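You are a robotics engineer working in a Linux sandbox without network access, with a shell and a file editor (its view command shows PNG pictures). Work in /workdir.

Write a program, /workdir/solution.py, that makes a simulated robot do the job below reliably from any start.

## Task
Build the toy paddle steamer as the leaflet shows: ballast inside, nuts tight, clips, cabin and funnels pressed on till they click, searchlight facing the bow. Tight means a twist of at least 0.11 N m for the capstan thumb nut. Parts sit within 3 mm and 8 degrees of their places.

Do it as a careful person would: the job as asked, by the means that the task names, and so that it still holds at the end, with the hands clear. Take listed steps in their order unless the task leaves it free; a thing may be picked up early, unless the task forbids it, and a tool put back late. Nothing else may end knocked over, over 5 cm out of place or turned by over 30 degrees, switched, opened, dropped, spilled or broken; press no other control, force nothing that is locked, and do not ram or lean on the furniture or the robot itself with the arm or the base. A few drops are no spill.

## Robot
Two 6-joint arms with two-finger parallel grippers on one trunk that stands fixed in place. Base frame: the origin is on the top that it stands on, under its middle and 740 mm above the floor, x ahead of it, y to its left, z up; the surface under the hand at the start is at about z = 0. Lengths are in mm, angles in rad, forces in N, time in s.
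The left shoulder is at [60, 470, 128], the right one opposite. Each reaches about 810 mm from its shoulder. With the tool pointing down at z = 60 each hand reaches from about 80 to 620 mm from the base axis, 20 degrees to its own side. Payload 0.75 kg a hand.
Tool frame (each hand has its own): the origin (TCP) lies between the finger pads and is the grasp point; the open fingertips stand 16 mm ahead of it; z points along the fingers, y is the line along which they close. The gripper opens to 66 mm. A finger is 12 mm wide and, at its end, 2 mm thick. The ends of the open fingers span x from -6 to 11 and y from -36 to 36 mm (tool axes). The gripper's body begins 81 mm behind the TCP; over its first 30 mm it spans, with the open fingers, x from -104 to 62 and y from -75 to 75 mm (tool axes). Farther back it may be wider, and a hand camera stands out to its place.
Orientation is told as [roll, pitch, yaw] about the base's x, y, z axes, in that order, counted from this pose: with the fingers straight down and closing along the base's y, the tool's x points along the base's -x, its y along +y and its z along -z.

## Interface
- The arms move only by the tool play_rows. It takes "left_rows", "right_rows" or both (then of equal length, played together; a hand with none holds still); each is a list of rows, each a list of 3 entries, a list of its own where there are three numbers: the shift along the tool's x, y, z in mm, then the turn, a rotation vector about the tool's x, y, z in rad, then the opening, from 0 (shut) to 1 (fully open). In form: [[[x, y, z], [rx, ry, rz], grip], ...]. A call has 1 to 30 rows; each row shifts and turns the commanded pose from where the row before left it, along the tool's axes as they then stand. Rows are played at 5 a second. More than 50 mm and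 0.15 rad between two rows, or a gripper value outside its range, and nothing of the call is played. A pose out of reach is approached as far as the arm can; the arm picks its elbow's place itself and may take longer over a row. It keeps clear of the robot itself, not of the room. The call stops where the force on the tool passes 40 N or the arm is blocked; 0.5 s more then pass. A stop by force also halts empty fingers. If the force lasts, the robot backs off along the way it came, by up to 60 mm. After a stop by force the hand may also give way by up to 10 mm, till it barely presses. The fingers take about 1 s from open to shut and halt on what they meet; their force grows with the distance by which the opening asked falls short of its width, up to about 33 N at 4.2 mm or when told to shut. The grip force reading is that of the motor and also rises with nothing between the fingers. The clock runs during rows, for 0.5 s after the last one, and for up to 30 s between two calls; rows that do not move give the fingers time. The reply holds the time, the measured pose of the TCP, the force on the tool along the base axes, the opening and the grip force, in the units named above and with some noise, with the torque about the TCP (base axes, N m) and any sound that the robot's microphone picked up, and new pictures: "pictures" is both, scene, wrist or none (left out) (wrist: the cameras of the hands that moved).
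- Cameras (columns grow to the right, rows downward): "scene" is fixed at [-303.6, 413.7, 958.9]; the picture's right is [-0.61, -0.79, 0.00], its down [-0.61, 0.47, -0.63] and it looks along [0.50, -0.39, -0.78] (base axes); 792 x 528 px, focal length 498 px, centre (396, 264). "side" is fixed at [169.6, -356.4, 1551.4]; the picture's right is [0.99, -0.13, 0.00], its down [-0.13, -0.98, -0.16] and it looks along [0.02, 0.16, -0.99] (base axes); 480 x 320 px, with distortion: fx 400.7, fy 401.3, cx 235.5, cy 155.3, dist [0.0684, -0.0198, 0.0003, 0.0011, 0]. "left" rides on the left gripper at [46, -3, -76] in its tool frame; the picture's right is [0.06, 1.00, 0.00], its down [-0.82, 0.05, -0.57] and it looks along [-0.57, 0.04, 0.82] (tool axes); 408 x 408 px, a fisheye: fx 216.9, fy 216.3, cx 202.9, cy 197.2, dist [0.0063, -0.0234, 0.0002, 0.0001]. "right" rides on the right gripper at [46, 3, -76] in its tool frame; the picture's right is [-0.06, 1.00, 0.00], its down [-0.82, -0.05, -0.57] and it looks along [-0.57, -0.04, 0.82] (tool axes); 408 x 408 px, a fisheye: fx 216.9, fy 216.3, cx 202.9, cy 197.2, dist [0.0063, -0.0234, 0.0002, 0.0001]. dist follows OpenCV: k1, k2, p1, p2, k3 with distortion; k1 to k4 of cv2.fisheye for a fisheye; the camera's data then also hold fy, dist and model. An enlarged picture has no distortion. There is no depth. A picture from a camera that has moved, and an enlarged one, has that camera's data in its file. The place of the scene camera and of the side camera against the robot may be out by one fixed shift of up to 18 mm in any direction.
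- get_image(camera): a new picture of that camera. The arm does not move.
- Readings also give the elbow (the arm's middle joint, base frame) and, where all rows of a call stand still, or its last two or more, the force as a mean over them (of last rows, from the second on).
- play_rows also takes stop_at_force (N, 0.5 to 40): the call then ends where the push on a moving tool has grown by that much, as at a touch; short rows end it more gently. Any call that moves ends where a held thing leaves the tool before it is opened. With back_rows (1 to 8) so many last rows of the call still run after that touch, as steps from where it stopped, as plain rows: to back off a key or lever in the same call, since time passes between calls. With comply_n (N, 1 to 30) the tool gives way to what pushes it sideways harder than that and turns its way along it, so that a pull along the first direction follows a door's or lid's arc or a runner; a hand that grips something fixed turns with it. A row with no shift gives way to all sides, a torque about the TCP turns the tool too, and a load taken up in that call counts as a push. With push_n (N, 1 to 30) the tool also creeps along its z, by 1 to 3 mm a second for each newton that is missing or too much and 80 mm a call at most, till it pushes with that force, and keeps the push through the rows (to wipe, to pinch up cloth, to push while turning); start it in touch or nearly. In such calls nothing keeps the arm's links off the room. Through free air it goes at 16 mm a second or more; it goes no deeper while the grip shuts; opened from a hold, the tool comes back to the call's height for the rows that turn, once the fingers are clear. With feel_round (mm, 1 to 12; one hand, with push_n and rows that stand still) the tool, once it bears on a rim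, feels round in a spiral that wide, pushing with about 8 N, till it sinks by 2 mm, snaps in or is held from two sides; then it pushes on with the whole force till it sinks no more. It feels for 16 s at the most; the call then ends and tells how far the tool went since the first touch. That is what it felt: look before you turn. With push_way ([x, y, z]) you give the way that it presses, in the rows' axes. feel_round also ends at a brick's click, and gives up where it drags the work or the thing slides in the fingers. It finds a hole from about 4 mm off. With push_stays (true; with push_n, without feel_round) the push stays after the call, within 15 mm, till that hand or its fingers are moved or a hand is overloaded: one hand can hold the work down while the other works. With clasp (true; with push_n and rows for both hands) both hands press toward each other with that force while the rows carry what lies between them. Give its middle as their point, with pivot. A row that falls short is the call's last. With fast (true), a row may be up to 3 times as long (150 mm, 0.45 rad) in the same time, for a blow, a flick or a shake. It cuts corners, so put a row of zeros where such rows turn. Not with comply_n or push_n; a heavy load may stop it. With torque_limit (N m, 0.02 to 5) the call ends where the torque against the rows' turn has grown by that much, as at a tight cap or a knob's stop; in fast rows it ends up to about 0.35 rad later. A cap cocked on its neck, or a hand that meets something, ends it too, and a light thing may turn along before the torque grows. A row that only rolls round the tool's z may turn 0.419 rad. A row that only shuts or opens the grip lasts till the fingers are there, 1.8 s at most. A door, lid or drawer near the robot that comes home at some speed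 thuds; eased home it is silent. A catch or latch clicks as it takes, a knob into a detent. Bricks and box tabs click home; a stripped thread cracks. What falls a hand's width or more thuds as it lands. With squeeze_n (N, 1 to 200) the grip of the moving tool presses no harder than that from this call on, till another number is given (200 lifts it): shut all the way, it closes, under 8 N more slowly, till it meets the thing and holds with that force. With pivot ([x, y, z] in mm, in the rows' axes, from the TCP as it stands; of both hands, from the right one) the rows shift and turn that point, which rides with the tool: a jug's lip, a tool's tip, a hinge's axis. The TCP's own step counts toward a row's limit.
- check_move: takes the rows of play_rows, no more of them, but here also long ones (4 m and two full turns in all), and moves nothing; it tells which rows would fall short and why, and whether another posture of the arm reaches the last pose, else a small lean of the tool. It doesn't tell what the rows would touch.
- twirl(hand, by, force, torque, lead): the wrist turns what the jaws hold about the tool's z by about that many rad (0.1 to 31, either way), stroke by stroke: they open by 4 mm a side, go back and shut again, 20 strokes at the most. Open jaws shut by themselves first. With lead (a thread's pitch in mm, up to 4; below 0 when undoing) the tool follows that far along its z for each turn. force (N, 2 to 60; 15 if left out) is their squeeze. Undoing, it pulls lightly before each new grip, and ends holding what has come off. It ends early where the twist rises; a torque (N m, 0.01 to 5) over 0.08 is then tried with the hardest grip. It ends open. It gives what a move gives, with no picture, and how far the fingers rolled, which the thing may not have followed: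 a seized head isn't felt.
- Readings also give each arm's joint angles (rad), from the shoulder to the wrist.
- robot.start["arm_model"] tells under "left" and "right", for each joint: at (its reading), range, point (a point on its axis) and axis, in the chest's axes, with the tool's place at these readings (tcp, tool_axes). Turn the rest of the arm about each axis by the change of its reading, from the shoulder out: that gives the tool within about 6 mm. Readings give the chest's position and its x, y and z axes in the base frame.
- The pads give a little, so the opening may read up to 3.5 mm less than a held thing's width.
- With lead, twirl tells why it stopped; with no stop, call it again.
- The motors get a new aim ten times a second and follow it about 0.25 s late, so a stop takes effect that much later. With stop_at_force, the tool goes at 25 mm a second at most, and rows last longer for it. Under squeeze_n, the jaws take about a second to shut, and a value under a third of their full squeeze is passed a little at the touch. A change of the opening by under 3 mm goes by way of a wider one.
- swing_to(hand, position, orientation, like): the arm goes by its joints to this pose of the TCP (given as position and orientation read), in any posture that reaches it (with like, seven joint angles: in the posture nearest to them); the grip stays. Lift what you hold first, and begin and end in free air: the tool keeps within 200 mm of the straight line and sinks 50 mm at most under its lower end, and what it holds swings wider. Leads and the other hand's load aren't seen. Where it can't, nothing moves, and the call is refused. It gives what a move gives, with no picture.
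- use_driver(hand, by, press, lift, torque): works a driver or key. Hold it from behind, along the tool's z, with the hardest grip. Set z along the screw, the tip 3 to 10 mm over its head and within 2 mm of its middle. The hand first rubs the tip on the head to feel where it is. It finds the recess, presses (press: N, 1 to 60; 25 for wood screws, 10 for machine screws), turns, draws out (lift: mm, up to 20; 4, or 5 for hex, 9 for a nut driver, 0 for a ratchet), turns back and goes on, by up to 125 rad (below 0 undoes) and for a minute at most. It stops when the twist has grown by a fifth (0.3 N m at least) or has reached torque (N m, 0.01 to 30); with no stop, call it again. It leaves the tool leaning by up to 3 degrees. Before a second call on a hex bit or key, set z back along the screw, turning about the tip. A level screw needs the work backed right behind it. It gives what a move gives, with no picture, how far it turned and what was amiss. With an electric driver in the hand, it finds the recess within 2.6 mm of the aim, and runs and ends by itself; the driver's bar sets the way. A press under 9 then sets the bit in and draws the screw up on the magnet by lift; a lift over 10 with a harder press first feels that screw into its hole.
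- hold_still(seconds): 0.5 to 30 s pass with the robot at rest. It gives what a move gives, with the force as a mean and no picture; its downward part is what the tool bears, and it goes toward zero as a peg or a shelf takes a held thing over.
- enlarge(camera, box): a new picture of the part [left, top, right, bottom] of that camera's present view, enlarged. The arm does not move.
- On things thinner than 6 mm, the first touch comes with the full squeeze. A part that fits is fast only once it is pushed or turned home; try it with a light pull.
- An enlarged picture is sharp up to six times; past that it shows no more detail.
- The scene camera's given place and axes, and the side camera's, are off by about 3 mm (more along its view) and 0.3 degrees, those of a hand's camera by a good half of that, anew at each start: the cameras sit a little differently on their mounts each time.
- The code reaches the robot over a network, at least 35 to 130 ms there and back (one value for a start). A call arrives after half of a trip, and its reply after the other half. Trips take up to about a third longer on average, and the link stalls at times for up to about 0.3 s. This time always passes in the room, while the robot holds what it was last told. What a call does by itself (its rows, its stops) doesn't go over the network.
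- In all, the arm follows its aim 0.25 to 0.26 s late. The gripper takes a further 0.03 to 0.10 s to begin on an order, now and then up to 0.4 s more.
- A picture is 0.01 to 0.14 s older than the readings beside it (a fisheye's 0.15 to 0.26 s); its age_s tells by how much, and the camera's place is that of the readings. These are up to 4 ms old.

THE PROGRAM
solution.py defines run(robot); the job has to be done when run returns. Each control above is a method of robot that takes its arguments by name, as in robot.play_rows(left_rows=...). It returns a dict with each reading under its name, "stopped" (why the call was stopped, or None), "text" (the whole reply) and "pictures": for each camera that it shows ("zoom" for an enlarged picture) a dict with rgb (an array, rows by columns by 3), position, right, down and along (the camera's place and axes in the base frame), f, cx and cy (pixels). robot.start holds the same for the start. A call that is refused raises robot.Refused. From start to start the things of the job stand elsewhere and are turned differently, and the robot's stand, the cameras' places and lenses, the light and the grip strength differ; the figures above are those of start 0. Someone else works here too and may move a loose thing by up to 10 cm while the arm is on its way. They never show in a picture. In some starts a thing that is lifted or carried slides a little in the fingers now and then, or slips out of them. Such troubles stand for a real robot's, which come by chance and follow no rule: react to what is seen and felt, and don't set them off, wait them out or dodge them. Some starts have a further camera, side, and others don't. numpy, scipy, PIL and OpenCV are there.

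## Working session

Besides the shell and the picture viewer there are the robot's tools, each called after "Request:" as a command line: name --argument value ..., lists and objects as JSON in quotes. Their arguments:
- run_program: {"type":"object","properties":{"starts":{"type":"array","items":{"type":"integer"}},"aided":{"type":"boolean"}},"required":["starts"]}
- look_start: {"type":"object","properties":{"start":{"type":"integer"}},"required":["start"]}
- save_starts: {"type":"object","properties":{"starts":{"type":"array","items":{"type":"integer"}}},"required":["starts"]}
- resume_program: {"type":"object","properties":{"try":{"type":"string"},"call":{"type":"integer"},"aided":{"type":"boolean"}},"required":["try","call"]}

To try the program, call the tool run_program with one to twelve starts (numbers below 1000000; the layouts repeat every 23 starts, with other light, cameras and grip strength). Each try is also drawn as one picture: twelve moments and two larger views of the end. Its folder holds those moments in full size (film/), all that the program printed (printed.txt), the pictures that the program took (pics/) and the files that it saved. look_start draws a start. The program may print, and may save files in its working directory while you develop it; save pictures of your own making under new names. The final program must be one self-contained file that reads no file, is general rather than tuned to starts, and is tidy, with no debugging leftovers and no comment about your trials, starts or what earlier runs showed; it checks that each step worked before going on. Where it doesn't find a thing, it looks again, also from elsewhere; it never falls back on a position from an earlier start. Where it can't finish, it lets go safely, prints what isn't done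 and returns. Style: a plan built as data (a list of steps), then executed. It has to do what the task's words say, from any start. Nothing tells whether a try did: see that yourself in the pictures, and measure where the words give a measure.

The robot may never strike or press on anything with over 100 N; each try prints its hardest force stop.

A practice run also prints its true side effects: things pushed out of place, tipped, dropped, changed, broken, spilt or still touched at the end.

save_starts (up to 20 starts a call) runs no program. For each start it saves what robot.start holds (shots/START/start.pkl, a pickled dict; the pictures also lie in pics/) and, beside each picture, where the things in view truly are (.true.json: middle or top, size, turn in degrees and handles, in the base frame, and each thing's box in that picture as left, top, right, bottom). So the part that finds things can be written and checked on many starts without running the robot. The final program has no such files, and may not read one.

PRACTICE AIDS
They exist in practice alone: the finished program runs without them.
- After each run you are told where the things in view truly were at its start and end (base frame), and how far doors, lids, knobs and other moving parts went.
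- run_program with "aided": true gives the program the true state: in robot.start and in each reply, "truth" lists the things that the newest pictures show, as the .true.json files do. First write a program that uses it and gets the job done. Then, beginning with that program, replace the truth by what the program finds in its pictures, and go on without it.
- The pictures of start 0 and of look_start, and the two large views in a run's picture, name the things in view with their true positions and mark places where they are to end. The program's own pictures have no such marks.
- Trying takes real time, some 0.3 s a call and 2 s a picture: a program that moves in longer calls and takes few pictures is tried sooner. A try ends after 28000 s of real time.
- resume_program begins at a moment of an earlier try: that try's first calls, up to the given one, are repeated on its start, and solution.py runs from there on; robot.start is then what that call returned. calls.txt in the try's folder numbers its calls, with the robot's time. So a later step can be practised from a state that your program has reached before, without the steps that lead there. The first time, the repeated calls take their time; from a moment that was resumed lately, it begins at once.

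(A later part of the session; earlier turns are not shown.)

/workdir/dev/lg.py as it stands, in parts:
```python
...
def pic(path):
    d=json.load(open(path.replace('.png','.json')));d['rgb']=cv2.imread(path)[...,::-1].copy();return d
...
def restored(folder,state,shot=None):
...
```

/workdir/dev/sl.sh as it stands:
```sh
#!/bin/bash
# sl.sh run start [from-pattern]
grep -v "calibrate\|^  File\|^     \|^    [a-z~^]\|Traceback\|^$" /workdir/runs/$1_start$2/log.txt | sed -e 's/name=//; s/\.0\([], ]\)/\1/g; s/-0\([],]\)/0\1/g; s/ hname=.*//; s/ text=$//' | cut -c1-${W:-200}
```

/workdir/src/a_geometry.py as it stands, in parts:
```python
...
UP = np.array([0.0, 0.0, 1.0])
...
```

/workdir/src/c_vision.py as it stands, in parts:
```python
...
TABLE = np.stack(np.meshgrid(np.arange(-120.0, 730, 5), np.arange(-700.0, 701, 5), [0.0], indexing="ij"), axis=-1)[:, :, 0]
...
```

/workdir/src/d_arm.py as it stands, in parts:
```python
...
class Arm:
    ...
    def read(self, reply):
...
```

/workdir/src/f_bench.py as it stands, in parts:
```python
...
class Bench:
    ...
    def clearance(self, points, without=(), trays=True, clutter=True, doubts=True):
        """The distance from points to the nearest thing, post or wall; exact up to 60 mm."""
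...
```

```bash
cd /workdir; cat src/f_bench.py
```

```text
# ---------------------------------------------------------------- what is where, and the ways round it

POSTS = np.array([(0, 0, 52, 45), (0, 0, 42, 100), (-15, 0, 24, 500),      # the robot's own: x, y, radius, top
                  (60, 470, 112, 25), (60, 470, 87, 200), (60, -470, 112, 25), (60, -470, 87, 200)], float)
ALCOVE = np.array([[-420.0, -312.0], [375.0, 988.0]])   # the table's corners, between walls, from the fittings tray
SHELF_HEIGHT = 640.0
SURE = 0.68
LEANS = np.array([0, 10, -10, 20, -20, 30, -30, 40, -40, 50, -50]) * DEG


def distance_to(cells):
    """How far each cell of the table is from the nearest of these, in mm."""
    return 5 * np.minimum(cv2.distanceTransform((~cells).astype(np.uint8), cv2.DIST_L2, 3), 200)


def on_map(values, points):
    """A map of the table, read at some points."""
    return sample(values.astype(np.float32), (points[..., 1::-1] - TABLE[0, 0, 1::-1]) / 5)


def hand_balls(opening):
    """Balls (x, y, z, radius in the tool's frame) that cover the hand."""
    sections = [(16.7, -1.5, 9, 0, 1, 0), (9, -4.5, 10.5, 0.7, 5, 0.3), (0, -8, 12, 1.5, 10, 1), (-10, -11, 13, 3, 15, 2),
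                (-23, -15, 15, 5, 21, 3), (-38, -22, 25, 6, 24, 4), (-55, -28, 28, 7, 28, 6)]
    fingers = [(x, side * (opening / 2 + y), z, r) for z, x0, x1, y0, y1, r in sections
               for x in np.linspace(x0, x1, 3 if z > -20 else 4) for y in (y0, y1) for side in (1, -1)]
    body = [(x, y, -89, 14) for x in np.linspace(-27, 54, 5) for y in np.linspace(-67, 67, 8)]
    bump = [(x, y, -97, 16) for x in (-50, -72, -94) for y in (-18, 0, 18)]
    return np.array(fingers + body + bump + [(52, 0, -84, 22), (0, 0, -135, 50), (0, 0, -200, 45)])


def grasp_pose(name, yaw, lean):
    """The tool's pose in the frame of a part that it holds."""
    kind = KINDS[name]
    pad = 0.0 if name == "nut" else 3.0
    return at(0, 0, kind.height, yaw) @ pose(axes=rot([0, lean, 0]) @ DOWNWARD) @ at(-pad, 0, kind.deep - FINGER_LENGTH)


def roomy_opening(name):
    return min(KINDS[name].width + (8 if name == "ballast" else 11), FULL_OPENING)


def variants(name):
    """Turns about z that leave a part as it is."""
    order = 24 if name == "crown" else KINDS[name].order or 24
    return np.array([at(yaw=k * 2 * PI / order) for k in range(order)])


class Bench:
    """The things on the table, and which of its cells have been seen bare."""

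    def __init__(self):
        self.things, self.walls = [], np.array([[-100.0, -570.0], [670.0, 570.0]])
        self.bare = np.zeros(TABLE.shape[:2], bool)
        self.clutter = np.full(TABLE.shape[:2], 999.0, np.float32)
        self.shunned = []

    def named(self, name):
        return [thing for thing in self.things if thing.name == name]

    def loose(self):
        return [thing for thing in self.things if thing.name in PARTS and thing.place is None]

    def screens(self, without=()):
        return [thing.screen for thing in self.things if thing not in without and thing.score >= 0.5]

    def wanted(self):
        return [name for name in PARTS if sum(thing.score >= SURE for thing in self.named(name)) < KINDS[name].count]

    def likeliest(self, name):
        """The loose parts of a kind, without the rivals that are left over."""
        ranked = sorted(self.named(name), key=lambda thing: (thing.place is None, -thing.score))
        return [thing for thing in ranked[:KINDS[name].count] if thing.place is None]

    def search(self, view, screens=(), region=None, names=None):
        """Look for the parts that are missing or in doubt, large ones first; the likeliest and one rival are kept."""
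        names = self.wanted() if names is None else names
        for group in (PARTS[:4], PARTS[4:]):
            sure = [thing for thing in self.things if thing.score >= SURE]
            found = [thing for name in group if name in names for thing in hunt(view, name, sure, screens, region)
                     if self.on_table(thing.middle, 20, 0)]
            doubtful = [thing for thing in self.things if thing.score < SURE]
            self.things = sure
            for thing in sorted(found + doubtful, key=lambda thing: -thing.score):
                kin = self.named(thing.name)
                needed = len(kin) < KINDS[thing.name].count
                rival = len(kin) == KINDS[thing.name].count and thing.score > max(0.55, min(other.score for other in kin) - 0.15)
                if thing.score > 0.4 and (needed or rival) and not any(
                        thing.overlaps(other) for other in self.things if not other.name.endswith("tray")):
                    self.things.append(thing)

    def mark_bare(self, view, screens=()):
        on_tray = np.zeros(self.bare.shape, bool)
        for tray in self.named("hull tray") + self.named("fittings tray"):
            on_tray |= np.all(np.abs(apply(inv(tray.T), TABLE)[..., :2]) < (156, 141), axis=-1)
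        small = view.shrunk(view.size[0] / 800)
        pixels = small.project(TABLE)
        wood, grey = (sample(small.paint(name), pixels) > 0.3 for name in ("wood", "grey"))
        bare = (wood | (grey & on_tray & (sample(small.paint("black"), pixels) < 0.9))) & small.shows(pixels)
        bare &= norm(TABLE - view.T[:3, 3]) < 2 * view.T[2, 3]
        bare[bare] = in_sight(view, TABLE[bare], screens)
        self.bare |= bare

    def unexplained(self, margin, least):
        """Patches, at least so many cells wide, that were neither seen bare nor lie at a known thing."""
        cells = ~self.bare & (self.clearance(TABLE + UP * 12, trays=False, clutter=False, doubts=False) > margin)
        return cv2.morphologyEx(cells.astype(np.uint8), cv2.MORPH_OPEN, np.ones((least, least))) > 0

    def mark_clutter(self):
        """Whatever else stands at the back of the table is taken to be tall."""
        self.clutter = distance_to(self.unexplained(25, 6) & (TABLE[..., 0] > self.walls[1, 0] - 125))

    def to_walls(self, points):
        return np.minimum((self.walls[1] - points[..., :2]).min(axis=-1), points[..., 1] - self.walls[0, 1])

    @staticmethod
    def to_posts(points):
        return np.min([np.maximum(norm(points[..., :2] - (x, y)) - radius, points[..., 2] - top) for x, y, radius, top in POSTS], axis=0)

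    def on_table(self, points, from_walls, from_posts):
        return (self.to_walls(points) > from_walls) & (self.to_posts(points) > from_posts) & (points[..., 0] > self.walls[0, 0])

    def elbow_room(self, arm, q):
        return self.to_walls(arm.chain.elbow_corners(q)).min(axis=-1) - 32

    def clearance(self, points, without=(), trays=True, clutter=True, doubts=True):
        """The distance from points to the nearest thing, post or wall; exact up to 60 mm."""
        flat = points.reshape(-1, 3)
        room = np.min([self.to_walls(flat), self.to_posts(flat), SHELF_HEIGHT - flat[:, 2]], axis=0)
        if clutter:
            room = np.minimum(room, np.maximum(on_map(self.clutter, flat) - 5, flat[:, 2] - 170))
        for thing in self.things:
            if thing in without or (thing.name.endswith("tray") and not trays) or (thing.score < SURE and not doubts):
                continue
            local = apply(inv(thing.T), flat)
            low, high = thing.mesh.boxes[:, 0].min(axis=0), thing.mesh.boxes[:, 1].max(axis=0)
            near = np.flatnonzero(norm(np.maximum(np.maximum(low - local, local - high), 0)) < np.minimum(room, 60))
            room[near] = np.minimum(room[near], thing.distance(flat[near]))
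        return room.reshape(points.shape[:-1])

    def margins(self, tools, balls, without=()):
        """For each tool pose, the room that each ball has."""
        points = balls[:, :3] @ np.swapaxes(tools[..., :3, :3], -1, -2) + tools[..., None, :3, 3]
        return np.minimum(self.clearance(points, without), points[..., 2] + 2) - balls[:, 3]

    def costs(self, arm, tools, opening, rise, without=()):
        """How awkward it is to come down onto each tool pose: near the joints' limits or things, or tried in vain."""
        tools = np.array(tools)
        flat = tools.reshape(-1, 4, 4)
        stages = np.repeat(flat[:, None], 3, axis=1)
        stages[..., 2, 3] += [0, min(rise, 25), rise]
        q = arm.chain.solve(stages)
        room = np.minimum(arm.chain.room(q), np.nan_to_num(self.elbow_room(arm, q)) / 150).min(axis=1)
        cost = np.where(room > 0.03, (np.maximum(0.3 - room, 0) / 0.15) ** 2, np.inf)
        fit = np.flatnonzero(np.isfinite(cost))
        if len(fit):
            balls = hand_balls(opening)
            margin = self.margins(stages[fit, :2], balls, without).min(axis=1)
            wanted = 3 + 0.7 * np.minimum(balls[:, 3], 10)
            cost[fit] += np.sum(0.4 * np.clip(1 - margin / wanted, 0, 1) ** 2 + 3 * np.maximum(-margin, 0), axis=1)
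            cost[fit] += 0.03 * q[fit, 0, 5] ** 2
        for T in self.shunned:
            cost += 5 * (norm(flat[:, :3, 3] - T[:3, 3]) < 25) * (norm((flat - T)[:, :3, :3].reshape(-1, 9)) < 0.4)
        return cost.reshape(tools.shape[:-2])

    def grasp_costs(self, arm, name, T, rise, without=(), leans=LEANS):
        """Costs by lean and yaw of holding a part at pose T."""
        grasps = np.array([[grasp_pose(name, yaw, lean) for yaw in KINDS[name].yaws] for lean in leans])
        return self.costs(arm, T @ grasps, roomy_opening(name), rise, without) + (leans[:, None] / (20 * DEG)) ** 2

    def route(self, arm, goal, load=None):
        """Joint angles from here to the goal, as low as leaves room for the hand and what it carries."""
        balls = hand_balls(FULL_OPENING)
        balls = balls if load is None else np.r_[balls, load]
        start, best = arm.q, None
        ends = self.margins(arm.chain.forward(np.array([start, goal])), balls).min(axis=1)
        for swing_in, height, pull_in in itertools.product((0, 1), (0, 150, 190, 230, 270, 310, 350), (1.0, 0.8, 1.4)):
            corners = [raised(arm.chain, q, height, pull_in) for q in (start, goal)]
            inward = [q + (np.clip(q[0], *sorted(-np.sign(arm.chain.shoulder[1]) * np.array([0.35, 1.0]))) - q[0]) * np.eye(6)[0]
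                      for q in corners]
            corners = [start, corners[0], *inward * swing_in, corners[1], goal]
            legs = [steps(arm.chain, a, b) for a, b in zip(corners, corners[1:])]
            path = np.concatenate([steps(arm.chain, a, b, 0.5) for a, b in zip(corners, corners[1:])])
            tools = arm.chain.forward(path)
            away = norm(tools[:, None, :2, 3] - arm.chain.forward(np.array([start, goal]))[:, :2, 3])
            lowest = (tools[:, 2:3, :3] @ balls[:, :3].T)[:, 0].min(axis=1) + tools[:, 2, 3]
            needed = np.minimum(np.min(ends - 4 + 0.5 * away, axis=1), 25)
            spare = min(np.min(self.margins(tools, balls).min(axis=1) - needed),
                        np.min(lowest - np.minimum(1.2 * away.min(axis=1), 100)),
                        3 * (self.elbow_room(arm, path).min() - min(self.elbow_room(arm, np.array([start, goal])).min() - 2, 10)))
            if best is None or spare > best[0]:
                best = spare, np.concatenate([np.r_[leg, leg[-1:]] for leg, a in zip(legs, corners) if norm(leg[-1] - a) > 1e-6] or legs)
            if spare >= 0:
                break
        if best[0] < 0: log("route", spare=best[0], start=start, goal=goal, side=arm.side)  # dev
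        if best[0] < -20:
            raise NoWay("there is no clear way for the arm")
        return best[1]

    def viewpoints(self, arm, point, distance, leans=(0, 15, -15, 30, -30, 45, -45)):
        """Joint angles from which the hand's camera sees a point beyond the fingertips, and their leans."""
        turns = [(yaw, lean * DEG) for lean in leans for yaw in np.arange(16) * PI / 8]
        stand_off = at(*(-arm.mount[:3, 3] - distance * unit(np.array([-0.08, 0, 1]))))
        tools = np.array([at(*point, yaw) @ pose(axes=rot([0, lean, 0]) @ DOWNWARD) @ stand_off for yaw, lean in turns])
        q = arm.chain.solve(tools)
        fit = np.flatnonzero((arm.chain.room(q) > 0.08) & (self.elbow_room(arm, q) > 15))
        fit = fit[self.margins(tools[fit], hand_balls(FULL_OPENING)).min(axis=1) > 30] if len(fit) else fit
        return q[fit], np.abs(turns)[fit, 1]

    def relay_spots(self, thing, arms):
        """Bare places that these arms reach, the best first; for each, the poses in which the thing has room there."""
        floor = np.minimum(self.side_room(TABLE, thing), distance_to(self.unexplained(10, 4)))
        grid, order = TABLE[40:134:2, ::2].reshape(-1, 3), KINDS[thing.name].order
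        yaws = np.arange(0, 360 / order, 30) * DEG if order in (1, 2, 4) else np.zeros(1)
        rim = thing.mesh.points[np.argmax(thing.mesh.points[:, :2] @ circle(1, 16).T, axis=0)]
        footprint = np.r_[rim, (rim + np.roll(rim, 1, axis=0)) / 2, thing.mesh.spots[:50]]
        room = np.array([on_map(floor, grid[:, None] + apply(at(yaw=yaw), footprint)).min(axis=1) for yaw in yaws])
        reach = np.array([norm(grid[:, :2] - arm.chain.shoulder[:2]) for arm in arms])
        worth = np.minimum(room.max(axis=0), 45) - 0.4 * np.maximum(reach.max(axis=0) - 490, 0) - 0.4 * np.maximum(260 - reach.min(axis=0), 0)
        worth = worth - 0.01 * norm(grid - thing.T[:3, 3]) - 1000 * (room.max(axis=0) < 6)
        for _ in range(6):
            best = np.argmax(worth)
            if worth[best] > -100:
                yield [at(*grid[best, :2], floor_level(grid[best], self.things), yaw) for yaw in yaws[room[:, best] >= 6]]
            worth[norm(grid - grid[best]) < 45] = -1000

    def side_room(self, points, without):
        """The level distance from points on a floor to whatever stands on it."""
        room = np.minimum(self.to_walls(points) - 40, self.to_posts(points))
        for thing in self.things:
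            boxes = thing.mesh.boxes[thing.mesh.boxes[:, 1, 2] > 5] if thing.name.endswith("tray") else thing.mesh.boxes
            local = apply(inv(thing.T), points)[..., None, :2]
            if thing is not without:
                room = np.minimum(room, norm(np.maximum(np.maximum(boxes[:, 0, :2] - local, local - boxes[:, 1, :2]), 0)).min(axis=-1))
        return room


def raised(chain, q, height, pull_in):
    """The posture with the tool lifted to a height, and its reach scaled as asked or as far as needed."""
    T = chain.forward(q)
    if T[2, 3] >= height and pull_in == 1:
        return q
    out = (T[:3, 3] - chain.shoulder) * [1, 1, 0]
    for share in np.arange(np.clip(pull_in, min(280 / norm(out), 1), max(400 / norm(out), 1)), 0.5, -0.04):
        lift = chain.solve(pose(T[:3, 3] - (1 - share) * out + max(height - T[2, 3], 0) * UP, T[:3, :3]), q)
        if chain.room(lift) > min(chain.room(q), 0.1) - 0.03:
            return lift
    return q - [0, 0.3, 0, 0, 0, 0]


def steps(chain, a, b, share=1.0):
    """Joint angles from a to b, without a, no farther apart than a share of the longest row."""
    tools = chain.forward(np.linspace(a, b, 9))
    length = max(norm(np.diff(tools[:, :3, 3], axis=0)).max() / 44, norm(np.diff(tools[:, :3, :3], axis=0).reshape(8, 9)).max() / 0.195)
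    return np.linspace(a, b, int(8 * length / share) + 2)[1:]
```

```bash
cd /workdir; cat dev/lg.py; cat dev/logs.py; cat dev/run11.py; ls runs/025_start36 runs/025_start36/pics | head -40
```

```text
exec(open('/workdir/dev/lib.py').read())
def entries(folder):
    out=[]
    with open(f'/workdir/runs/{folder}/log.pkl','rb') as f:
        while True:
            try: out.append(pickle.load(f))
            except (EOFError,pickle.UnpicklingError): return out
def view_of(kw):
    v=View.__new__(View);d=dict(kw['view']);v.rgb=cv2.imdecode(d.pop('jpg'),1)[...,::-1].copy();v.fingers=list(zip(FINGERS,d.pop('fingerT')));v.__dict__.update(d);v.cache={};return v
def picture(tag,kw,size=None,lines=True):
    v=view_of(kw);k=size/v.size[0]
    im=cv2.resize(v.rgb,None,fx=k,fy=k,interpolation=cv2.INTER_CUBIC if k>1 else cv2.INTER_AREA)
    if not lines: return im
    bodies=[]
    if 'things' in kw: bodies=[(MESHES[n],T) for n,T,s in kw['things']]
    elif 'T' in kw: bodies=[(MESHES[kw.get('name','hull')],kw['T'])]
    held=[(MESHES[kw['hname']],kw['held'])] if 'held' in kw else []
    for b in bodies:
        try: draw(v,[b],v.fingers+held+[x for x in bodies if x is not b and x[0] not in (MESHES['hull tray'],MESHES['fittings tray'])],k,im,count=500)
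        except Exception as e: pass
    for b in held: draw(v,[b],v.fingers,k,im,col=(255,0,255),count=500)
    if 'things' in kw and tag in('scene','inspect'):
        for n,T,s in kw['things']:
            u=v.project(T[:3,3])*k
            if np.all(np.abs(u)<5000): cv2.putText(im,f'{n} {s:.2f}',(int(u[0])+8,int(u[1])+18),0,.45,(255,255,0),1,cv2.LINE_AA)
    return im
if __name__=='__main__' and len(sys.argv)>2 and sys.argv[0].endswith('lg.py'):
    # lg.py folder n1 n2 ... | folder:n ...
    n=sum(a.isdigit() for a in sys.argv[1:]);ims=[];folder=None;cache={};lines=True;W=1600
    for a in sys.argv[1:]:
        if a=='raw': lines=False;continue
        if a.startswith('w='): W=int(a[2:]);continue
        if '_start' in a: folder=a;continue
        if folder not in cache: cache[folder]=entries(folder)
        cols=min(n,{4:2 if W<1300 else 4,5:3,6:3,9:3}.get(n,4));a=max(i for i in range(int(a)+1) if 'view' in cache[folder][i][1]);tag,kw=cache[folder][a];im=picture(tag,kw,min(W//cols,1600 if tag=='scene' else 800),lines=lines)
        cv2.putText(im,f'{folder[:3]}/{folder[9:]} #{a} {tag}',(5,15),0,.5,(255,255,255),1,cv2.LINE_AA);ims.append(im)
    h,w=ims[0].shape[:2]
    ims=[cv2.resize(i,(w,h),interpolation=cv2.INTER_AREA) for i in ims];ims+=[ims[0]*0]*(-len(ims)%cols)
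    cv2.imwrite('/workdir/pics/m.png',np.vstack([np.hstack(ims[i:i+cols]) for i in range(0,len(ims),cols)])[...,::-1])
def pic(path):
    d=json.load(open(path.replace('.png','.json')));d['rgb']=cv2.imread(path)[...,::-1].copy();return d
class Fake:
    def __init__(s,folder,n): s.f,s.n=folder,n
    def get_image(s,camera): return dict(pictures=dict(scene=pic(f'{s.f}/pics/{s.n:03d}_scene.png')))
    def enlarge(s,camera,box): s.n+=1;return dict(pictures=dict(zoom=pic(f'{s.f}/pics/{s.n:03d}_zoom.png')))
def restored(folder,state,shot=None):
    g=dict(globals());exec(open('/workdir/dev/logs.py').read(),g);folder='/workdir/runs/'+folder
    n=None if shot is None else sorted(int(os.path.basename(p)[:-10]) for p in glob.glob(folder+'/pics/*_scene.png'))[shot]
    job=g['load_state'](Fake(folder,n),folder,state)
    if shot is None: return job
    job.make_way=lambda *a:None
    for a in job.arms: a.told=job.parking(a)-a.offsets
    return job,job.scene_view(0,0)
import pickle,time,traceback,os,sys
np.set_printoptions(precision=2,suppress=True,linewidth=200)
STATE=dict(calls=0,t=0.0)
def say(*a):
    with open('log.txt','a') as f: print(*a,file=f)
class Counted:
    def __init__(s,robot): s._r=robot
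    def __getattr__(s,k):
        v=getattr(s._r,k)
        if not callable(v) or k=='Refused': return v
        def call(**kw):
            STATE['calls']+=1;r=v(**kw);STATE['t']=r.get('time_s',STATE['t'])
            if r.get('stopped'): say('   STOPPED',k,r['stopped'][:150],[(x,r[x]) for x in r if x.endswith(('position','_force','angles')) and x[:5] in('left_','right') and 'grasp' not in x and (x[:4] in str(list(kw)) or x[:4] in str(kw.get('hand')))])
            extra=[l for l in r.get('text','').splitlines() if (k in('play_rows',) or l.startswith('heard')) and not l.startswith(('left_','right_','time_s','chest','left joints allow','right joints allow','stops so far','stopped in'))]
            if extra: say('   TEXT',' / '.join(extra)[:300],k,STATE['calls'])
            return r
        return call
def log(tag,**kw):
    line=' '.join(f'{k}={(np.array(v).round(2).tolist() if isinstance(v,(np.ndarray,list,float,tuple)) else v)}'.replace(', ',',') for k,v in kw.items() if k not in('view','things','T','tool','held'))
    if 'things' in kw: kw['things']=[(t.name,t.T,t.score) for t in kw['things']]
    if 'view' in kw:
        v=kw['view'];kw['view']={k:x for k,x in v.__dict__.items() if k not in('rgb','cache','fingers','robot')}
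        kw['view']['fingerT']=[T for _,T in getattr(v,'fingers',[])]
        kw['view']['jpg']=cv2.imencode('.jpg',v.rgb[...,::-1],[cv2.IMWRITE_JPEG_QUALITY,96,cv2.IMWRITE_JPEG_SAMPLING_FACTOR,cv2.IMWRITE_JPEG_SAMPLING_FACTOR_444])[1]
    STATE['n']=STATE.get('n',-1)+1
    say(f"#{STATE['n']} t{STATE['t']:.0f} c{STATE['calls']} {tag} {line}")
    with open('log.pkl','ab') as f: pickle.dump((tag,kw),f)
def save_state(job,k):
    d=dict(arms=[{x:v for x,v in a.__dict__.items() if x in('mount','told_mount','offsets','opening','wood','aim','edges','heading','told','width','force')} for a in job.arms],
      things=[(t.name,t.T,t.score,t.place,[l for l,x in job.fitted.items() if x is t]) for t in job.bench.things],bare=job.bench.bare,clutter=job.bench.clutter,walls=job.bench.walls,shift=job.scene_shift,calls=STATE['calls'],step=k,sprung=job.sprung())
    pickle.dump(d,open(f'state{k}.pkl','wb'));say(f'== step {k} {PLAN[k].label if k<len(PLAN) else ""} call {STATE["calls"]} t {STATE["t"]:.0f} cpu {time.process_time():.0f}')
def load_state(robot,folder,k):
    import types
    d=pickle.load(open(f'{folder}/state{k}.pkl','rb'));job=Builder(types.SimpleNamespace(start=pickle.load(open(f'{folder}/start.pkl','rb'))));job.robot.robot=robot
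    for a,x in zip(job.arms,d['arms']): a.__dict__.update(x)
    for n,T,s,p,l in d['things']:
        t=Thing(n,T,s);t.place=p;job.bench.things.append(t)
        for x in l: job.fitted[x]=t
    job.bench.bare,job.bench.clutter,job.scene_shift=d['bare'],d['clutter'],d['shift'];job.hull=job.fitted['hull'];job.bench.walls=d.get('walls',job.bench.walls);job.unheard=job.sprung()-d.get('sprung',0);STATE['calls']=d['calls']
    return job
def guarded(f):
    def run(robot):
        try: f(robot)
        except Exception as e:
            say(traceback.format_exc());print('FAILED',repr(e)[:150],traceback.extract_tb(e.__traceback__)[-1][1:3])
        print(f'cpu {time.process_time():.0f} mem',__import__('resource').getrusage(0).ru_maxrss//1024)
    return run
def trace(a):
    with open('trace.pkl','ab') as f: pickle.dump(dict(c=STATE['calls'],t=STATE['t'],side=a.side,told=a.told,aim=getattr(a,'aim',None),edges=np.array(getattr(a,'edges',0)),force=a.force,torque=a.reply.get(a.side+'_wrist_torque'),width=a.width,tool=a.tool,grasp=a.reply.get(a.side+'_grasp_force')),f)
@guarded
def run(robot):
    pickle.dump(dict(robot.start),open('start.pkl','wb'));job=Builder(Counted(robot))
    job.survey()
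    say([(t.name,t.T[:2,3].round().tolist(),round(t.score,2)) for t in job.bench.things],job.bench.wanted())
    for k,step in enumerate(PLAN):
        save_state(job,k);job.do(step)
    save_state(job,k+1);job.stand_clear();print('done; unheard',job.unheard,'snaps',job.robot.snaps,'pops',job.robot.pops)
runs/025_start36:
calls.txt
film
film.png
log.pkl
log.txt
pics
printed.txt
solution.py
start.pkl
state0.pkl
state1.pkl
state2.pkl
state3.pkl
trace.pkl

runs/025_start36/pics:
000_left.json
000_left.png
000_right.json
000_right.png
000_scene.json
000_scene.png
000_side.json
000_side.png
004_scene.json
004_scene.png
005_zoom.json
005_zoom.png
006_zoom.json
006_zoom.png
007_zoom.json
007_zoom.png
008_zoom.json
008_zoom.png
009_zoom.json
009_zoom.png
010_zoom.json
010_zoom.png
011_zoom.json
```

```bash
cd /workdir; W=170 dev/sl.sh 025 36 | head -90
```

```text
#0 t7 c17 spot score=0.67 at=[344.62,90.88,1.31]
#1 t12 c19 sighting score=0.9 support=0.93 paint=[0.7,0.91] spread=0
#3 t16 c21 sighting score=0.94 support=0.94 paint=[0.97,0.8] spread=0
#5 t21 c23 sighting score=0.86 support=0.9 paint=[0.66,1] spread=0
#7 t32 c26 sighting score=0.94 support=0.94 paint=[0.92,0.94] spread=0
#9 t38 c28 sighting score=0.75 support=0.89 paint=[0.55,1] spread=8
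#11 t49 c31 sighting score=0.9 support=0.9 paint=[0.76,0.9] spread=0
#13 t55 c33 sighting score=0.92 support=0.92 paint=[0.83,0.95] spread=0
#15 t60 c35 sighting score=0.79 support=0.79 paint=[0.68,1] spread=8
#17 t65 c37 sighting score=0.91 support=0.91 paint=[0.8,0.94] spread=0
#19 t71 c39 sighting score=0.82 support=0.82 paint=[0.72,1] spread=0
#21 t78 c56 spot score=0.66 at=[344.81,90.73,1.17]
#23 t78 c56 scene 
#24 t99 c58 inspect side=left point=[415,350,0]
#25 t103 c60 inspect side=left point=[241.23,399.88,0]
#26 t108 c62 inspect side=left point=[133.39,645.75,0]
#27 t118 c65 inspect side=left point=[577.06,655.95,0]
#28 t121 c67 inspect side=left point=[621.74,356.08,0]
#29 t130 c70 inspect side=right point=[585.45,-280.46,0]
#30 t133 c72 inspect side=right point=[427.83,-429.43,0]
#31 t136 c74 inspect side=right point=[252.48,-457.3,0]
#32 t141 c76 inspect side=right point=[71.02,-230.25,0]
#33 t146 c78 inspect side=right point=[625.88,-468.31,0]
#34 t150 c80 inspect side=right point=[253.96,-233.29,0]
#35 t156 c83 inspect side=left point=[459.31,199.36,0]
#36 t160 c85 inspect side=left point=[358.24,25.3,0]
#37 t169 c88 inspect side=right point=[530.92,-77.81,0]
#38 t176 c91 inspect side=left point=[249.82,523.12,0]
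#39 t179 c93 inspect side=left point=[692.22,653.89,0]
#40 t182 c95 inspect side=left point=[498,438,0]
#41 t185 c97 inspect side=left point=[303.21,298.57,0]
[('hull', [337, 95], 1.0), ('leaflet', [536, 52], 1.0), ('hull tray', [339, 498], 1.0), ('fittings tray', [355, -260], 1.0), ('funnel', [396, -171], 0.83), ('funnel', [39
== step 0 paddle wheel call 97 t 185 cpu 31
#42 t185 c97 plan paddle wheel cost=0.53 lean=0 yaw=0 side=left at=[230.54,500.5,-3.81] relay=None
#43 t190 c99 locate paddle wheel score=0.76 moved=[1.03,1.32,3.24,0.01,-0.02,0]
#44 t195 c103 close paddle wheel score=0.74 moved=[-0.42,-0.2,1.1,0,0,0]
#45 t202 c107 grip paddle wheel width=42.5 miss=[-0.04,0.37,0.13,0,0,0] shift=[-0.02,0.9,0.5,0,0,0.01]
#46 t209 c110 boat support=0.91 moved=[-1.15,-0.77,-0.5,-0.01,0.01,0]
#47 t209 c111 held paddle wheel support=[0.76,0.76] seen=103 moved=[0.19,0.2,-0.06,0,0,-0.01]
#48 t209 c111 mouth hull support=0.89 seen=195 moved=[0.04,0.14,0.4,0,-0.01,0]
#49 t213 c114 held paddle wheel support=[0.77,0.77] seen=101 moved=[-0.3,0.95,-0.15,-0.02,0,0]
#50 t213 c114 mouth hull support=0.91 seen=171 moved=[0.31,0.16,0.56,0,-0.01,0]
#51 t217 c117 trim tries=2 miss=[0.16,-0.09,0,-0.72,0.12,-0.11] above=2.84
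#52 t220 c119 dip paddle wheel miss=[-1.38,2.99,-9.76,2.21,0.58,0.14]
#53 t226 c124 boat support=0.91 moved=[-1.73,-0.25,0.38,0,0,-0.01]
#54 t226 c125 seat paddle wheel support=0.82 paint=0.87 across=1.16 along=3.29 turn=[1.06,1.8,0.47]
== step 1 ballast call 125 t 226 cpu 32
#55 t226 c125 plan ballast cost=0.38 lean=0 yaw=180 side=left at=[168.07,268.87,2.62] relay=None
#56 t232 c127 locate ballast score=0.88 moved=[1.4,-3.05,-4.05,-0.01,0.01,0.01]
#57 t235 c130 close ballast score=0.9 moved=[-0.43,-0.04,-0.16,-0.01,0,0]
#58 t244 c136 grip ballast width=29.5 miss=[0.9,-0.89,0.16,0,0,0] shift=[0.11,-0.21,0.11,0,0,0]
#59 t252 c139 boat support=0.97 moved=[-0.73,0.79,0.75,0.01,0,0]
#60 t252 c140 held ballast support=[0.91,0.96] seen=301 moved=[-0.79,0.41,0.53,-0.01,0.04,-0.01]
#61 t252 c140 mouth hull support=0.97 seen=169 moved=[1.25,0.14,0.24,-0.01,0.01,0]
#62 t255 c143 held ballast support=[0.97,0.97] seen=302 moved=[-0.05,0.14,0.05,0,0,0]
#63 t255 c143 mouth hull support=0.96 seen=104 moved=[0,-0.05,0.35,0,0,0]
#64 t261 c147 trim tries=3 miss=[-0.06,0.02,0,0.3,0.28,0.1] above=5.01
#65 t263 c149 dip ballast miss=[-0.15,-0.02,-3.76,0.5,0.23,-0.03]
#66 t269 c154 boat support=0.94 moved=[-0.37,-0.06,0.16,0,0,0]
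#67 t269 c155 seat ballast support=0.97 paint=0.99 across=0.19 along=5.18 turn=[0.56,-6.32,0.03]
== step 2 port clip call 155 t 269 cpu 33
#68 t269 c155 plan clip cost=0.16 lean=0 yaw=270 side=left at=[293.44,394.94,4.48] relay=None
#69 t273 c157 locate clip score=0.9 moved=[0.59,-0.47,-2.25,-0.01,0.03,-0.02]
#70 t277 c160 close clip score=0.94 moved=[0.61,-0.29,-0.57,-0.01,-0.01,0]
#71 t286 c166 grip clip width=26.7 miss=[0.6,-0.09,0.32,0,0,0] shift=[0.09,0.21,0.29,0,0,0]
#72 t292 c169 boat support=0.85 moved=[0.47,0.51,0.49,0,-0.01,0]
#73 t292 c170 held clip support=[0.97,0.97] seen=170 moved=[0.04,-0.19,-1,0,-0.01,0]
#74 t292 c170 mouth hull support=0.95 seen=257 moved=[0.41,-0.07,0.34,0,0,0]
#75 t297 c174 held clip support=[0.96,0.96] seen=170 moved=[0.5,-0.2,-0.13,0,0,0]
#76 t297 c174 mouth hull support=0.93 seen=175 moved=[0.21,0.36,0.09,0,0,0]
#77 t308 c182 trim tries=7 miss=[0.29,0.55,0,0.17,0.13,-0.1] above=5.94
#78 t310 c184 dip clip miss=[-3.02,-1.14,-10.68,2.63,0.76,0.01]
#79 t310 c184 ease left=0.62 astray=-3.02 force=[-1.05,4.37,1.28]
#80 t313 c186 ease left=0.19 astray=-1.71 force=[-0.62,2.98,5.77]
   TEXT heard: snap play_rows 187
#81 t316 c188 ease left=0.33 astray=0.6 force=[-0.23,1.11,5.94]
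#82 t318 c189 press newtons=8 left=0.35 force=[1.51,-2.4,4.88] heard=snap
#83 t324 c194 boat support=0.88 moved=[-1.13,0.46,-0.17,-0.01,0,0]
#84 t324 c195 seat clip support=0.99 paint=0.98 across=1.66 along=0.33 turn=[-12.35,2.04,-0.34]
#85 t330 c197 boat support=0.91 moved=[0.78,-0.69,-0.47,0,0,0]
#86 t330 c198 seat clip support=0.95 paint=0.96 across=1.26 along=3.23 turn=[-8.51,-0.37,0.14]
#87 t335 c200 boat support=0.92 moved=[-0.61,0.73,-0.38,0,0,0]
#88 t335 c201 seat clip support=0.98 paint=0.88 across=0.55 along=1.52 turn=[2.3,0.63,0.64]
== step 3 starboard clip call 201 t 335 cpu 34
#89 t335 c201 plan clip cost=162.27 lean=0 yaw=90 side=left at=[612.86,337.71,-0.16] relay=None
#90 t335 c201 trouble what=Trouble('no grip on the clip has room')
#91 t338 c203 plan clip cost=162.27 lean=0 yaw=90 side=left at=[612.86,337.71,-0.16] relay=None
#92 t338 c203 trouble what=Trouble('no grip on the clip has room')
#93 t341 c205 plan clip cost=162.27 lean=0 yaw=90 side=left at=[612.86,337.71,-0.16] relay=None
#94 t341 c205 trouble what=Trouble('no grip on the clip has room')
```

```bash
cd /workdir; cat > dev/k1.py <<'E'
import sys
exec(open('/workdir/dev/lg.py').read().split("if __name__")[0]); exec("def pic(path):"+open('/workdir/dev/lg.py').read().split("def pic(path):")[1])
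job=restored(sys.argv[1],int(sys.argv[2]))
b=job.bench
im=np.zeros(b.bare.shape+(3,),np.uint8)
im[b.bare]=(90,140,180); im[b.clutter==0]=(0,0,255)
cl=b.clearance(TABLE+UP*12,trays=False,clutter=False)
im[cl<=0]=(255,255,255)
im=cv2.resize(im[::-1,::-1],None,fx=3,fy=3,interpolation=cv2.INTER_NEAREST)
cv2.imwrite('/workdir/pics/k.png',im);print(b.walls)
E
python3 dev/k1.py 025_start36 3; python3 dev/lg.py 025_start36 28 raw w=700; python3 - <<'E'
import cv2,numpy as np
a=cv2.imread('/workdir/pics/k.png');b=cv2.imread('/workdir/pics/m.png');c=cv2.imread('/workdir/runs/025_start36/pics/000_scene.png')
h=520
ims=[cv2.resize(x,(int(x.shape[1]*h/x.shape[0]),h)) for x in (a,b,c)]
cv2.imwrite('/workdir/pics/m.png',np.hstack(ims));print(np.hstack(ims).shape)
E
```

```text
[[ -64.54 -572.05]
 [ 730.46  727.95]]
(520, 2159, 3)
```

View /workdir/pics/m.png

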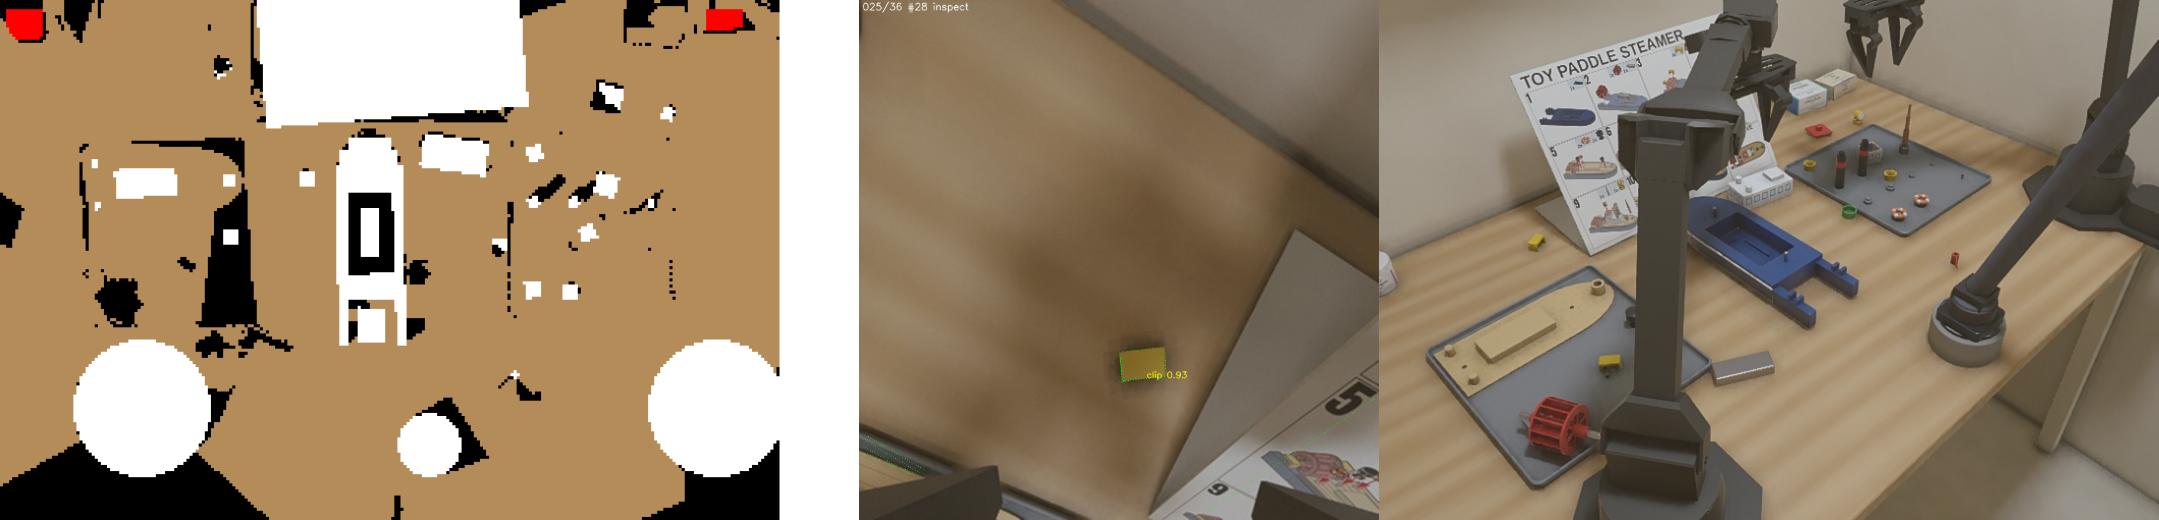

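```bash
cd /workdir; cat src/b_models.py
```

```text
# ---------------------------------------------------------------- the kit (mm; z up from the foot, x to the bow)

def boat_outline(stern, shoulder, bow, half):
    a = np.linspace(-PI / 2, PI / 2, 21)
    return np.r_[np.c_[shoulder + (bow - shoulder) * np.cos(a), half * np.sin(a)], [[stern, half], [stern, -half]]]


def peg(colour, radius, low, high, x=0.0, y=0.0, n=24):
    return lathe(colour, [(radius, low), (radius, high), (0, high)], x, y, n=n)


def tube(colour, outer, inner, low, high, x=0.0, y=0.0, n=24):
    return lathe(colour, [(outer, low), (outer, high), (inner, high), (inner, low), (outer, low)], x, y, n=n)


def hull_mesh():
    outlines = boat_outline(-95.2, 79.5, 170, 55.1), boat_outline(-95.2, 78, 162, 52), rounded(134, 74, 4, 15.1)
    top, keel, well = spoked(outlines, [15.0, 0.0])
    hull = Mesh(loft("blue", (top, 40), (well, 40)),
                *[decal("blue", rectangle(74.8, 15.6, -132.6, y), at(z=31.3)) for y in (-47, 47)],
                *[block("blue", 5.4, 13.6, 31.3, 42.6, -135.5 + x, y) for x in (-7.4, 7.4) for y in (-47, 47)],
                *[peg("steel", 2.9, 40, 57.6, x, n=12) for x in (-68.2, 98.3)],
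                vague=[*[block("blue", 74.8, 15.6, 0, 31.3, -132.6, y) for y in (-47, 47)],
                       loft("blue", (keel, 0), (top, 32), (top, 40)), loft("blue", (well, 40), (well, 7), (well * 0, 7))])
    walls = [(-95, -52, -55, 55), (-52, 82, 37, 55), (-52, 82, -55, -37), (82, 125, -55, 55), (125, 150, -47, 47), (150, 170, -34, 34)]
    hull.boxes = np.r_[hull.boxes[:-2], [[(x0, y0, 0), (x1, y1, 40)] for x0, x1, y0, y1 in walls], [[(-52, -37, 0), (82, 37, 7)]]]
    return hull


def deck_mesh():
    outline = boat_outline(-127, 42.5, 127, 52.2)
    return Mesh(loft("tan", (outline, 4), (outline * 0, 4)), block("tan", 100, 46.5, 4, 15, -28.8),
                *[peg("tan", 5.5, 4, 15.8, -109, y) for y in (-35, 35)], tube("tan", 10, 6.6, 4, 21, 107),
                *[decal("any", circle(3.4, 16, x), at(z=4)) for x in (-107.2, 59.2)],
                vague=[loft("tan", (outline * 0, 0), (outline, 0), (outline, 4))], rounding=0.4)


def windows(count, pitch, length, height, z, half_width, yaw):
    wall = at(yaw=yaw) @ pose((0, half_width, z), rot([-PI / 2, 0, 0]))
    return [decal("glass", rectangle(length, height, (k - (count - 1) / 2) * pitch), wall) for k in range(count)]


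def cabin_mesh():
    return Mesh(block("white", 107.7, 54.7, 0, 34), block("white", 29.5, 29.5, 34, 42, -28),
                *[peg("white", 5.5, 34, 46, 36, y) for y in (-17, 17)],
                *[w for yaw in (0, PI) for w in windows(6, 16.85, 11.2, 13.5, 20.5, 27.35, yaw)], rounding=1.2)


def wheel_mesh():
    axle = pose((0, 0, 29), rot([-PI / 2, 0, 0]))
    rims = [lathe("red", [(22, y), (29, y), (29, y + 3), (22, y + 3), (22, y)], place=axle, n=32) for y in (-23, 20)]
    return Mesh(*rims, *[lathe(colour, [(0, -y), (r, -y), (r, y), (0, y)], place=axle)
                         for colour, r, y in (("red", 7, 37), ("steel", 4, 54))],
                vague=[lathe("red", [(0, -22), (27, -22), (27, 22), (0, 22)], place=axle)])


def crown_mesh():
    star = np.tile([1, 0.918, 0.88, 0.918], 8)[:, None] * circle(1, 32)
    return Mesh(loft("yellow", (circle(10.3, 32), 0), (circle(10.3, 32), 8.2), (12.8 * star, 13), (10.5 * star, 13),
                     (circle(6.6, 32), 9), (circle(6.6, 32), 0), (circle(10.3, 32), 0)))


def searchlight_mesh():
    lamp = lathe(["yellow"] * 5 + ["lens"], [(0, -10.5), (4.6, -10.5), (8.6, -5.3), (8.6, 8.2), (9.6, 8.2), (9.6, 10.6), (0, 10.6)],
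                 place=pose((0, 0, 21), rot([0, PI / 2, 0])))
    return Mesh(lathe("yellow", [(0, 0), (10.5, 0), (10.5, 13.4), (0, 13.4)]), lamp)


def tray_mesh(*holders):
    levels = [(302, 272, 8, 0), (302, 272, 8, 9), (292, 262, 4, 9), (292, 262, 4, 4)]
    tray = Mesh(loft("grey", *[(rounded(*size), z) for *size, z in levels], (rounded(0, 0, 0), 4)), *holders, rounding=1.5)
    rims = [[(x - a, y - b, 0), (x + a, y + b, 10)]
            for x, y, a, b in ((148, 0, 3, 136), (-148, 0, 3, 136), (0, 133, 151, 3), (0, -133, 151, 3))]
    tray.boxes = np.r_[tray.boxes[1:], rims, [[(-150, -135, 0), (150, 135, 4)]]]
    return tray


def leaflet_mesh():
    lean = pose(axes=rot([0, -60 * DEG, 0]))
    sheet = Mesh(decal("white", rectangle(305, 426, 152.5), lean))
    steps = np.linspace(0, 305, 13)[:, None] * lean[[0, 2], 0]
    sheet.boxes = np.array([[(x, -215, 0), (250, 215, z)] for x, z in zip(steps[:-1, 0], steps[1:, 1])])
    return sheet


def finger_mesh(side):
    levels = [(-32, 26, 3, 34, -80), (-29, 30, 3, 26, -50), (-24, 28, 3, 25, -40), (-22, 21.5, 2, 23, -37),
              (-2, 10.3, -1, 2.5, 17), (4, 4, 0, 0, 17)]
    return Mesh(loft("black", *[(rectangle(x1 - x0, y1 - y0, (x0 + x1) / 2, side * (y0 + y1) / 2), z)
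                                for x0, x1, y0, y1, z in levels]))


def fingertip_mesh(side):
    """The outline of a fingertip as the hand's camera sees it."""
    corners = np.array([(14.68, 21.76, -20), (8.94, -0.18, 16.74), (-1.2, -0.27, 16.74), (-14.21, 3.35, -20)])
    corners = corners[::side] * [1, side, 1]
    hub = np.tile(corners.mean(axis=0), (4, 1))
    tip = Mesh(loft("black", (corners[:, :2], corners[:, 2]), (hub[:, :2], hub[:, 2])))
    tip.sharp &= tip.source < 3
    return tip


TORUS = np.arange(13) * PI / 6 - PI / 2
SQUARE = [rectangle(36, 36), rectangle(30, 30)]
MESHES = {
    "hull": hull_mesh(),
    "deck": deck_mesh(),
    "cabin": cabin_mesh(),
    "paddle wheel": wheel_mesh(),
    "crown": crown_mesh(),
    "searchlight": searchlight_mesh(),
    "ballast": Mesh(block(["steel", "any", "steel"], 80, 30, 0, 16), rounding=1.5),
    "clip": Mesh(block("yellow", 28, 16, 12.4, 16), *[block("yellow", 3.2, 16, 0, 12.4, x) for x in (-12.4, 12.4)],
                 rounding=0.6),
    "life ring": Mesh(lathe("orange or white", np.c_[10.2 + 3.8 * np.cos(TORUS), 3.8 + 3.8 * np.sin(TORUS)], n=32)),
    "nut": Mesh(lathe("black", [(0, 0), (8.7, 0), (8.7, 15), (12, 15), (12, 25), (6, 26.5), (0, 27)])),
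    "funnel": Mesh(lathe(["black", "black", "red", "black", "black", "black", "black"],
                         [(0, 0), (9, 0), (9, 46), (9, 56), (9, 66), (5.8, 66), (5.8, 75), (0, 75)])),
    "wheelhouse": Mesh(loft("white", (SQUARE[0], 0), (SQUARE[0], 28), (SQUARE[1], 28), (SQUARE[1], 0), (SQUARE[0], 0)),
                       *[w for k in range(4) for w in windows(2, 15.5, 11, 11, 17, 18, k * PI / 2)], rounding=0.8),
    "roof": Mesh(block("red", 29, 29, 0, 6), block("red", 44, 44, 6, 11), peg("red", 7, 11, 21), rounding=1.2),
    "mast": Mesh(lathe("brown", [(0, 0), (6, 0), (6, 50), (4, 50), (4, 82), (2.5, 82), (2.5, 104), (0, 104)])),
    "basket": Mesh(lathe("green", [(4.5, 0), (13, 0), (13, 14), (11.2, 14), (11.2, 3.3), (4.5, 3.3), (4.5, 0)], n=32)),
    "pennant": Mesh(tube("red", 6, 3, 0, 17.6), prism("red", np.array([[-5.8, 2.4], [-5.8, 16.5], [-29, 9.7]]), -0.6, 0.6,
                                                       place=pose(axes=rot([PI / 2, 0, 0])))),
    "hull tray": tray_mesh(*[block("grey", 40, 3, 4, 9, -62, y) for y in (60, 101)],
                           *[peg("grey", 2.5, 4, 12, -60, y, n=12) for y in (-18, -88)]),
    "fittings tray": tray_mesh(*[peg("grey", r, 4, z, x, y, n=16) for x, y, r, z in (
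        (-35, 96, 8.5, 16), (-35, 32, 8.5, 16), (-35, -32, 7, 14), (-35, -96, 4, 14), (-105, -96, 2.5, 18),
        (-105, 96, 9, 11), (-105, 32, 9, 11), (35, -96, 10, 17))]),
    "leaflet": leaflet_mesh(),
}
POLE = Mesh(peg("black", 54, 0, 100, n=12), block("black", 170, 180, 630, 770, -115),
            lathe("black", [(28, 0), (28, 660), (0, 660)], place=pose((0, 0, 50), rot([0, -15 * DEG, 0])), n=12))
LINKS = [Mesh(peg("black", 115, -128, -100, n=12), peg("black", 85, -100, 50, n=12)), Mesh(block("black", 125, 125, -30, 330, -25)),
         Mesh(block("black", 95, 115, -30, 340)), Mesh(block("black", 190, 165, -230, -72, -18), block("black", 70, 140, -72, 20))]
FINGERS = finger_mesh(1), finger_mesh(-1)
FINGERTIPS = fingertip_mesh(1), fingertip_mesh(-1)
FINGER_LENGTH = 16.7
BOW_HOLE, CLIP_LINE = 59.2, -174.5   # along the deck
ROUND_HOLE = Mesh(tube("tan", 30, 3.55, 0, 4))
PEEPHOLE = Mesh(tube("tan", 30, 3.25, 0, 4))
FLAG = np.array([(-x, 0, 9.6 + share * (29 - x) * 0.26) for x in np.arange(8, 28, 1.0) for share in (-0.9, 0, 0.9)])
STUD_TIP = Mesh(lathe("steel", [(2.9, -14), (2.9, -1.1), (1.85, 0), (0, 0)]))


class Kind:
    """How a kind of thing is told and gripped.

    order is that of its symmetry about z (0 if round). The jaws close over its width, along its y turned by
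    each of the yaws; they touch it at the height, that deep behind the fingertips.
    """

    def __init__(self, paint, order, width=0.0, height=0.0, deep=5.0, yaws=(0, 180), count=1, perch=0.0):
        self.paint, self.order, self.count, self.perch = paint, order, count, perch
        self.width, self.height, self.deep, self.yaws = width, height, deep, np.array(yaws) * DEG


ANY, SQUARELY = range(0, 360, 15), (0, 90, 180, 270)
KINDS = {
    "hull": Kind("blue", 1),
    "leaflet": Kind("white", 1),
    "hull tray": Kind("grey", 1),
    "fittings tray": Kind("grey", 1),
    "deck": Kind("tan", 1, 46.5, 10.5, 4.5),
    "cabin": Kind("white", 1, 54.7, 24, 8),
    "paddle wheel": Kind("red", 2, 46, 52, 8),
    "funnel": Kind("red", 0, 18, 50, 8, ANY, count=2),
    "wheelhouse": Kind("white", 4, 36, 21, 6, SQUARELY),
    "roof": Kind("red", 4, 44, 9, 4.5, SQUARELY),
    "ballast": Kind("steel", 2, 30, 12, 5),
    "mast": Kind("brown", 0, 12, 42, 7, ANY),
    "searchlight": Kind("yellow", 1, 21, 10, 5, SQUARELY),
    "clip": Kind("yellow", 2, 28, 11, 5, (90, 270), count=2),
    "crown": Kind("yellow", 8, 25, 11, 6, range(0, 360, 45), count=2),
    "nut": Kind("black", 0, 24, 20, 7, ANY, count=2),
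    "basket": Kind("green", 0, 26, 9, 5, ANY),
    "life ring": Kind("orange", 0, 28, 3.8, 3.8, ANY, count=2, perch=7.0),
    "pennant": Kind("red", 1, 12, 12, 5),
}
PARTS = [name for name, kind in KINDS.items() if kind.width]
```

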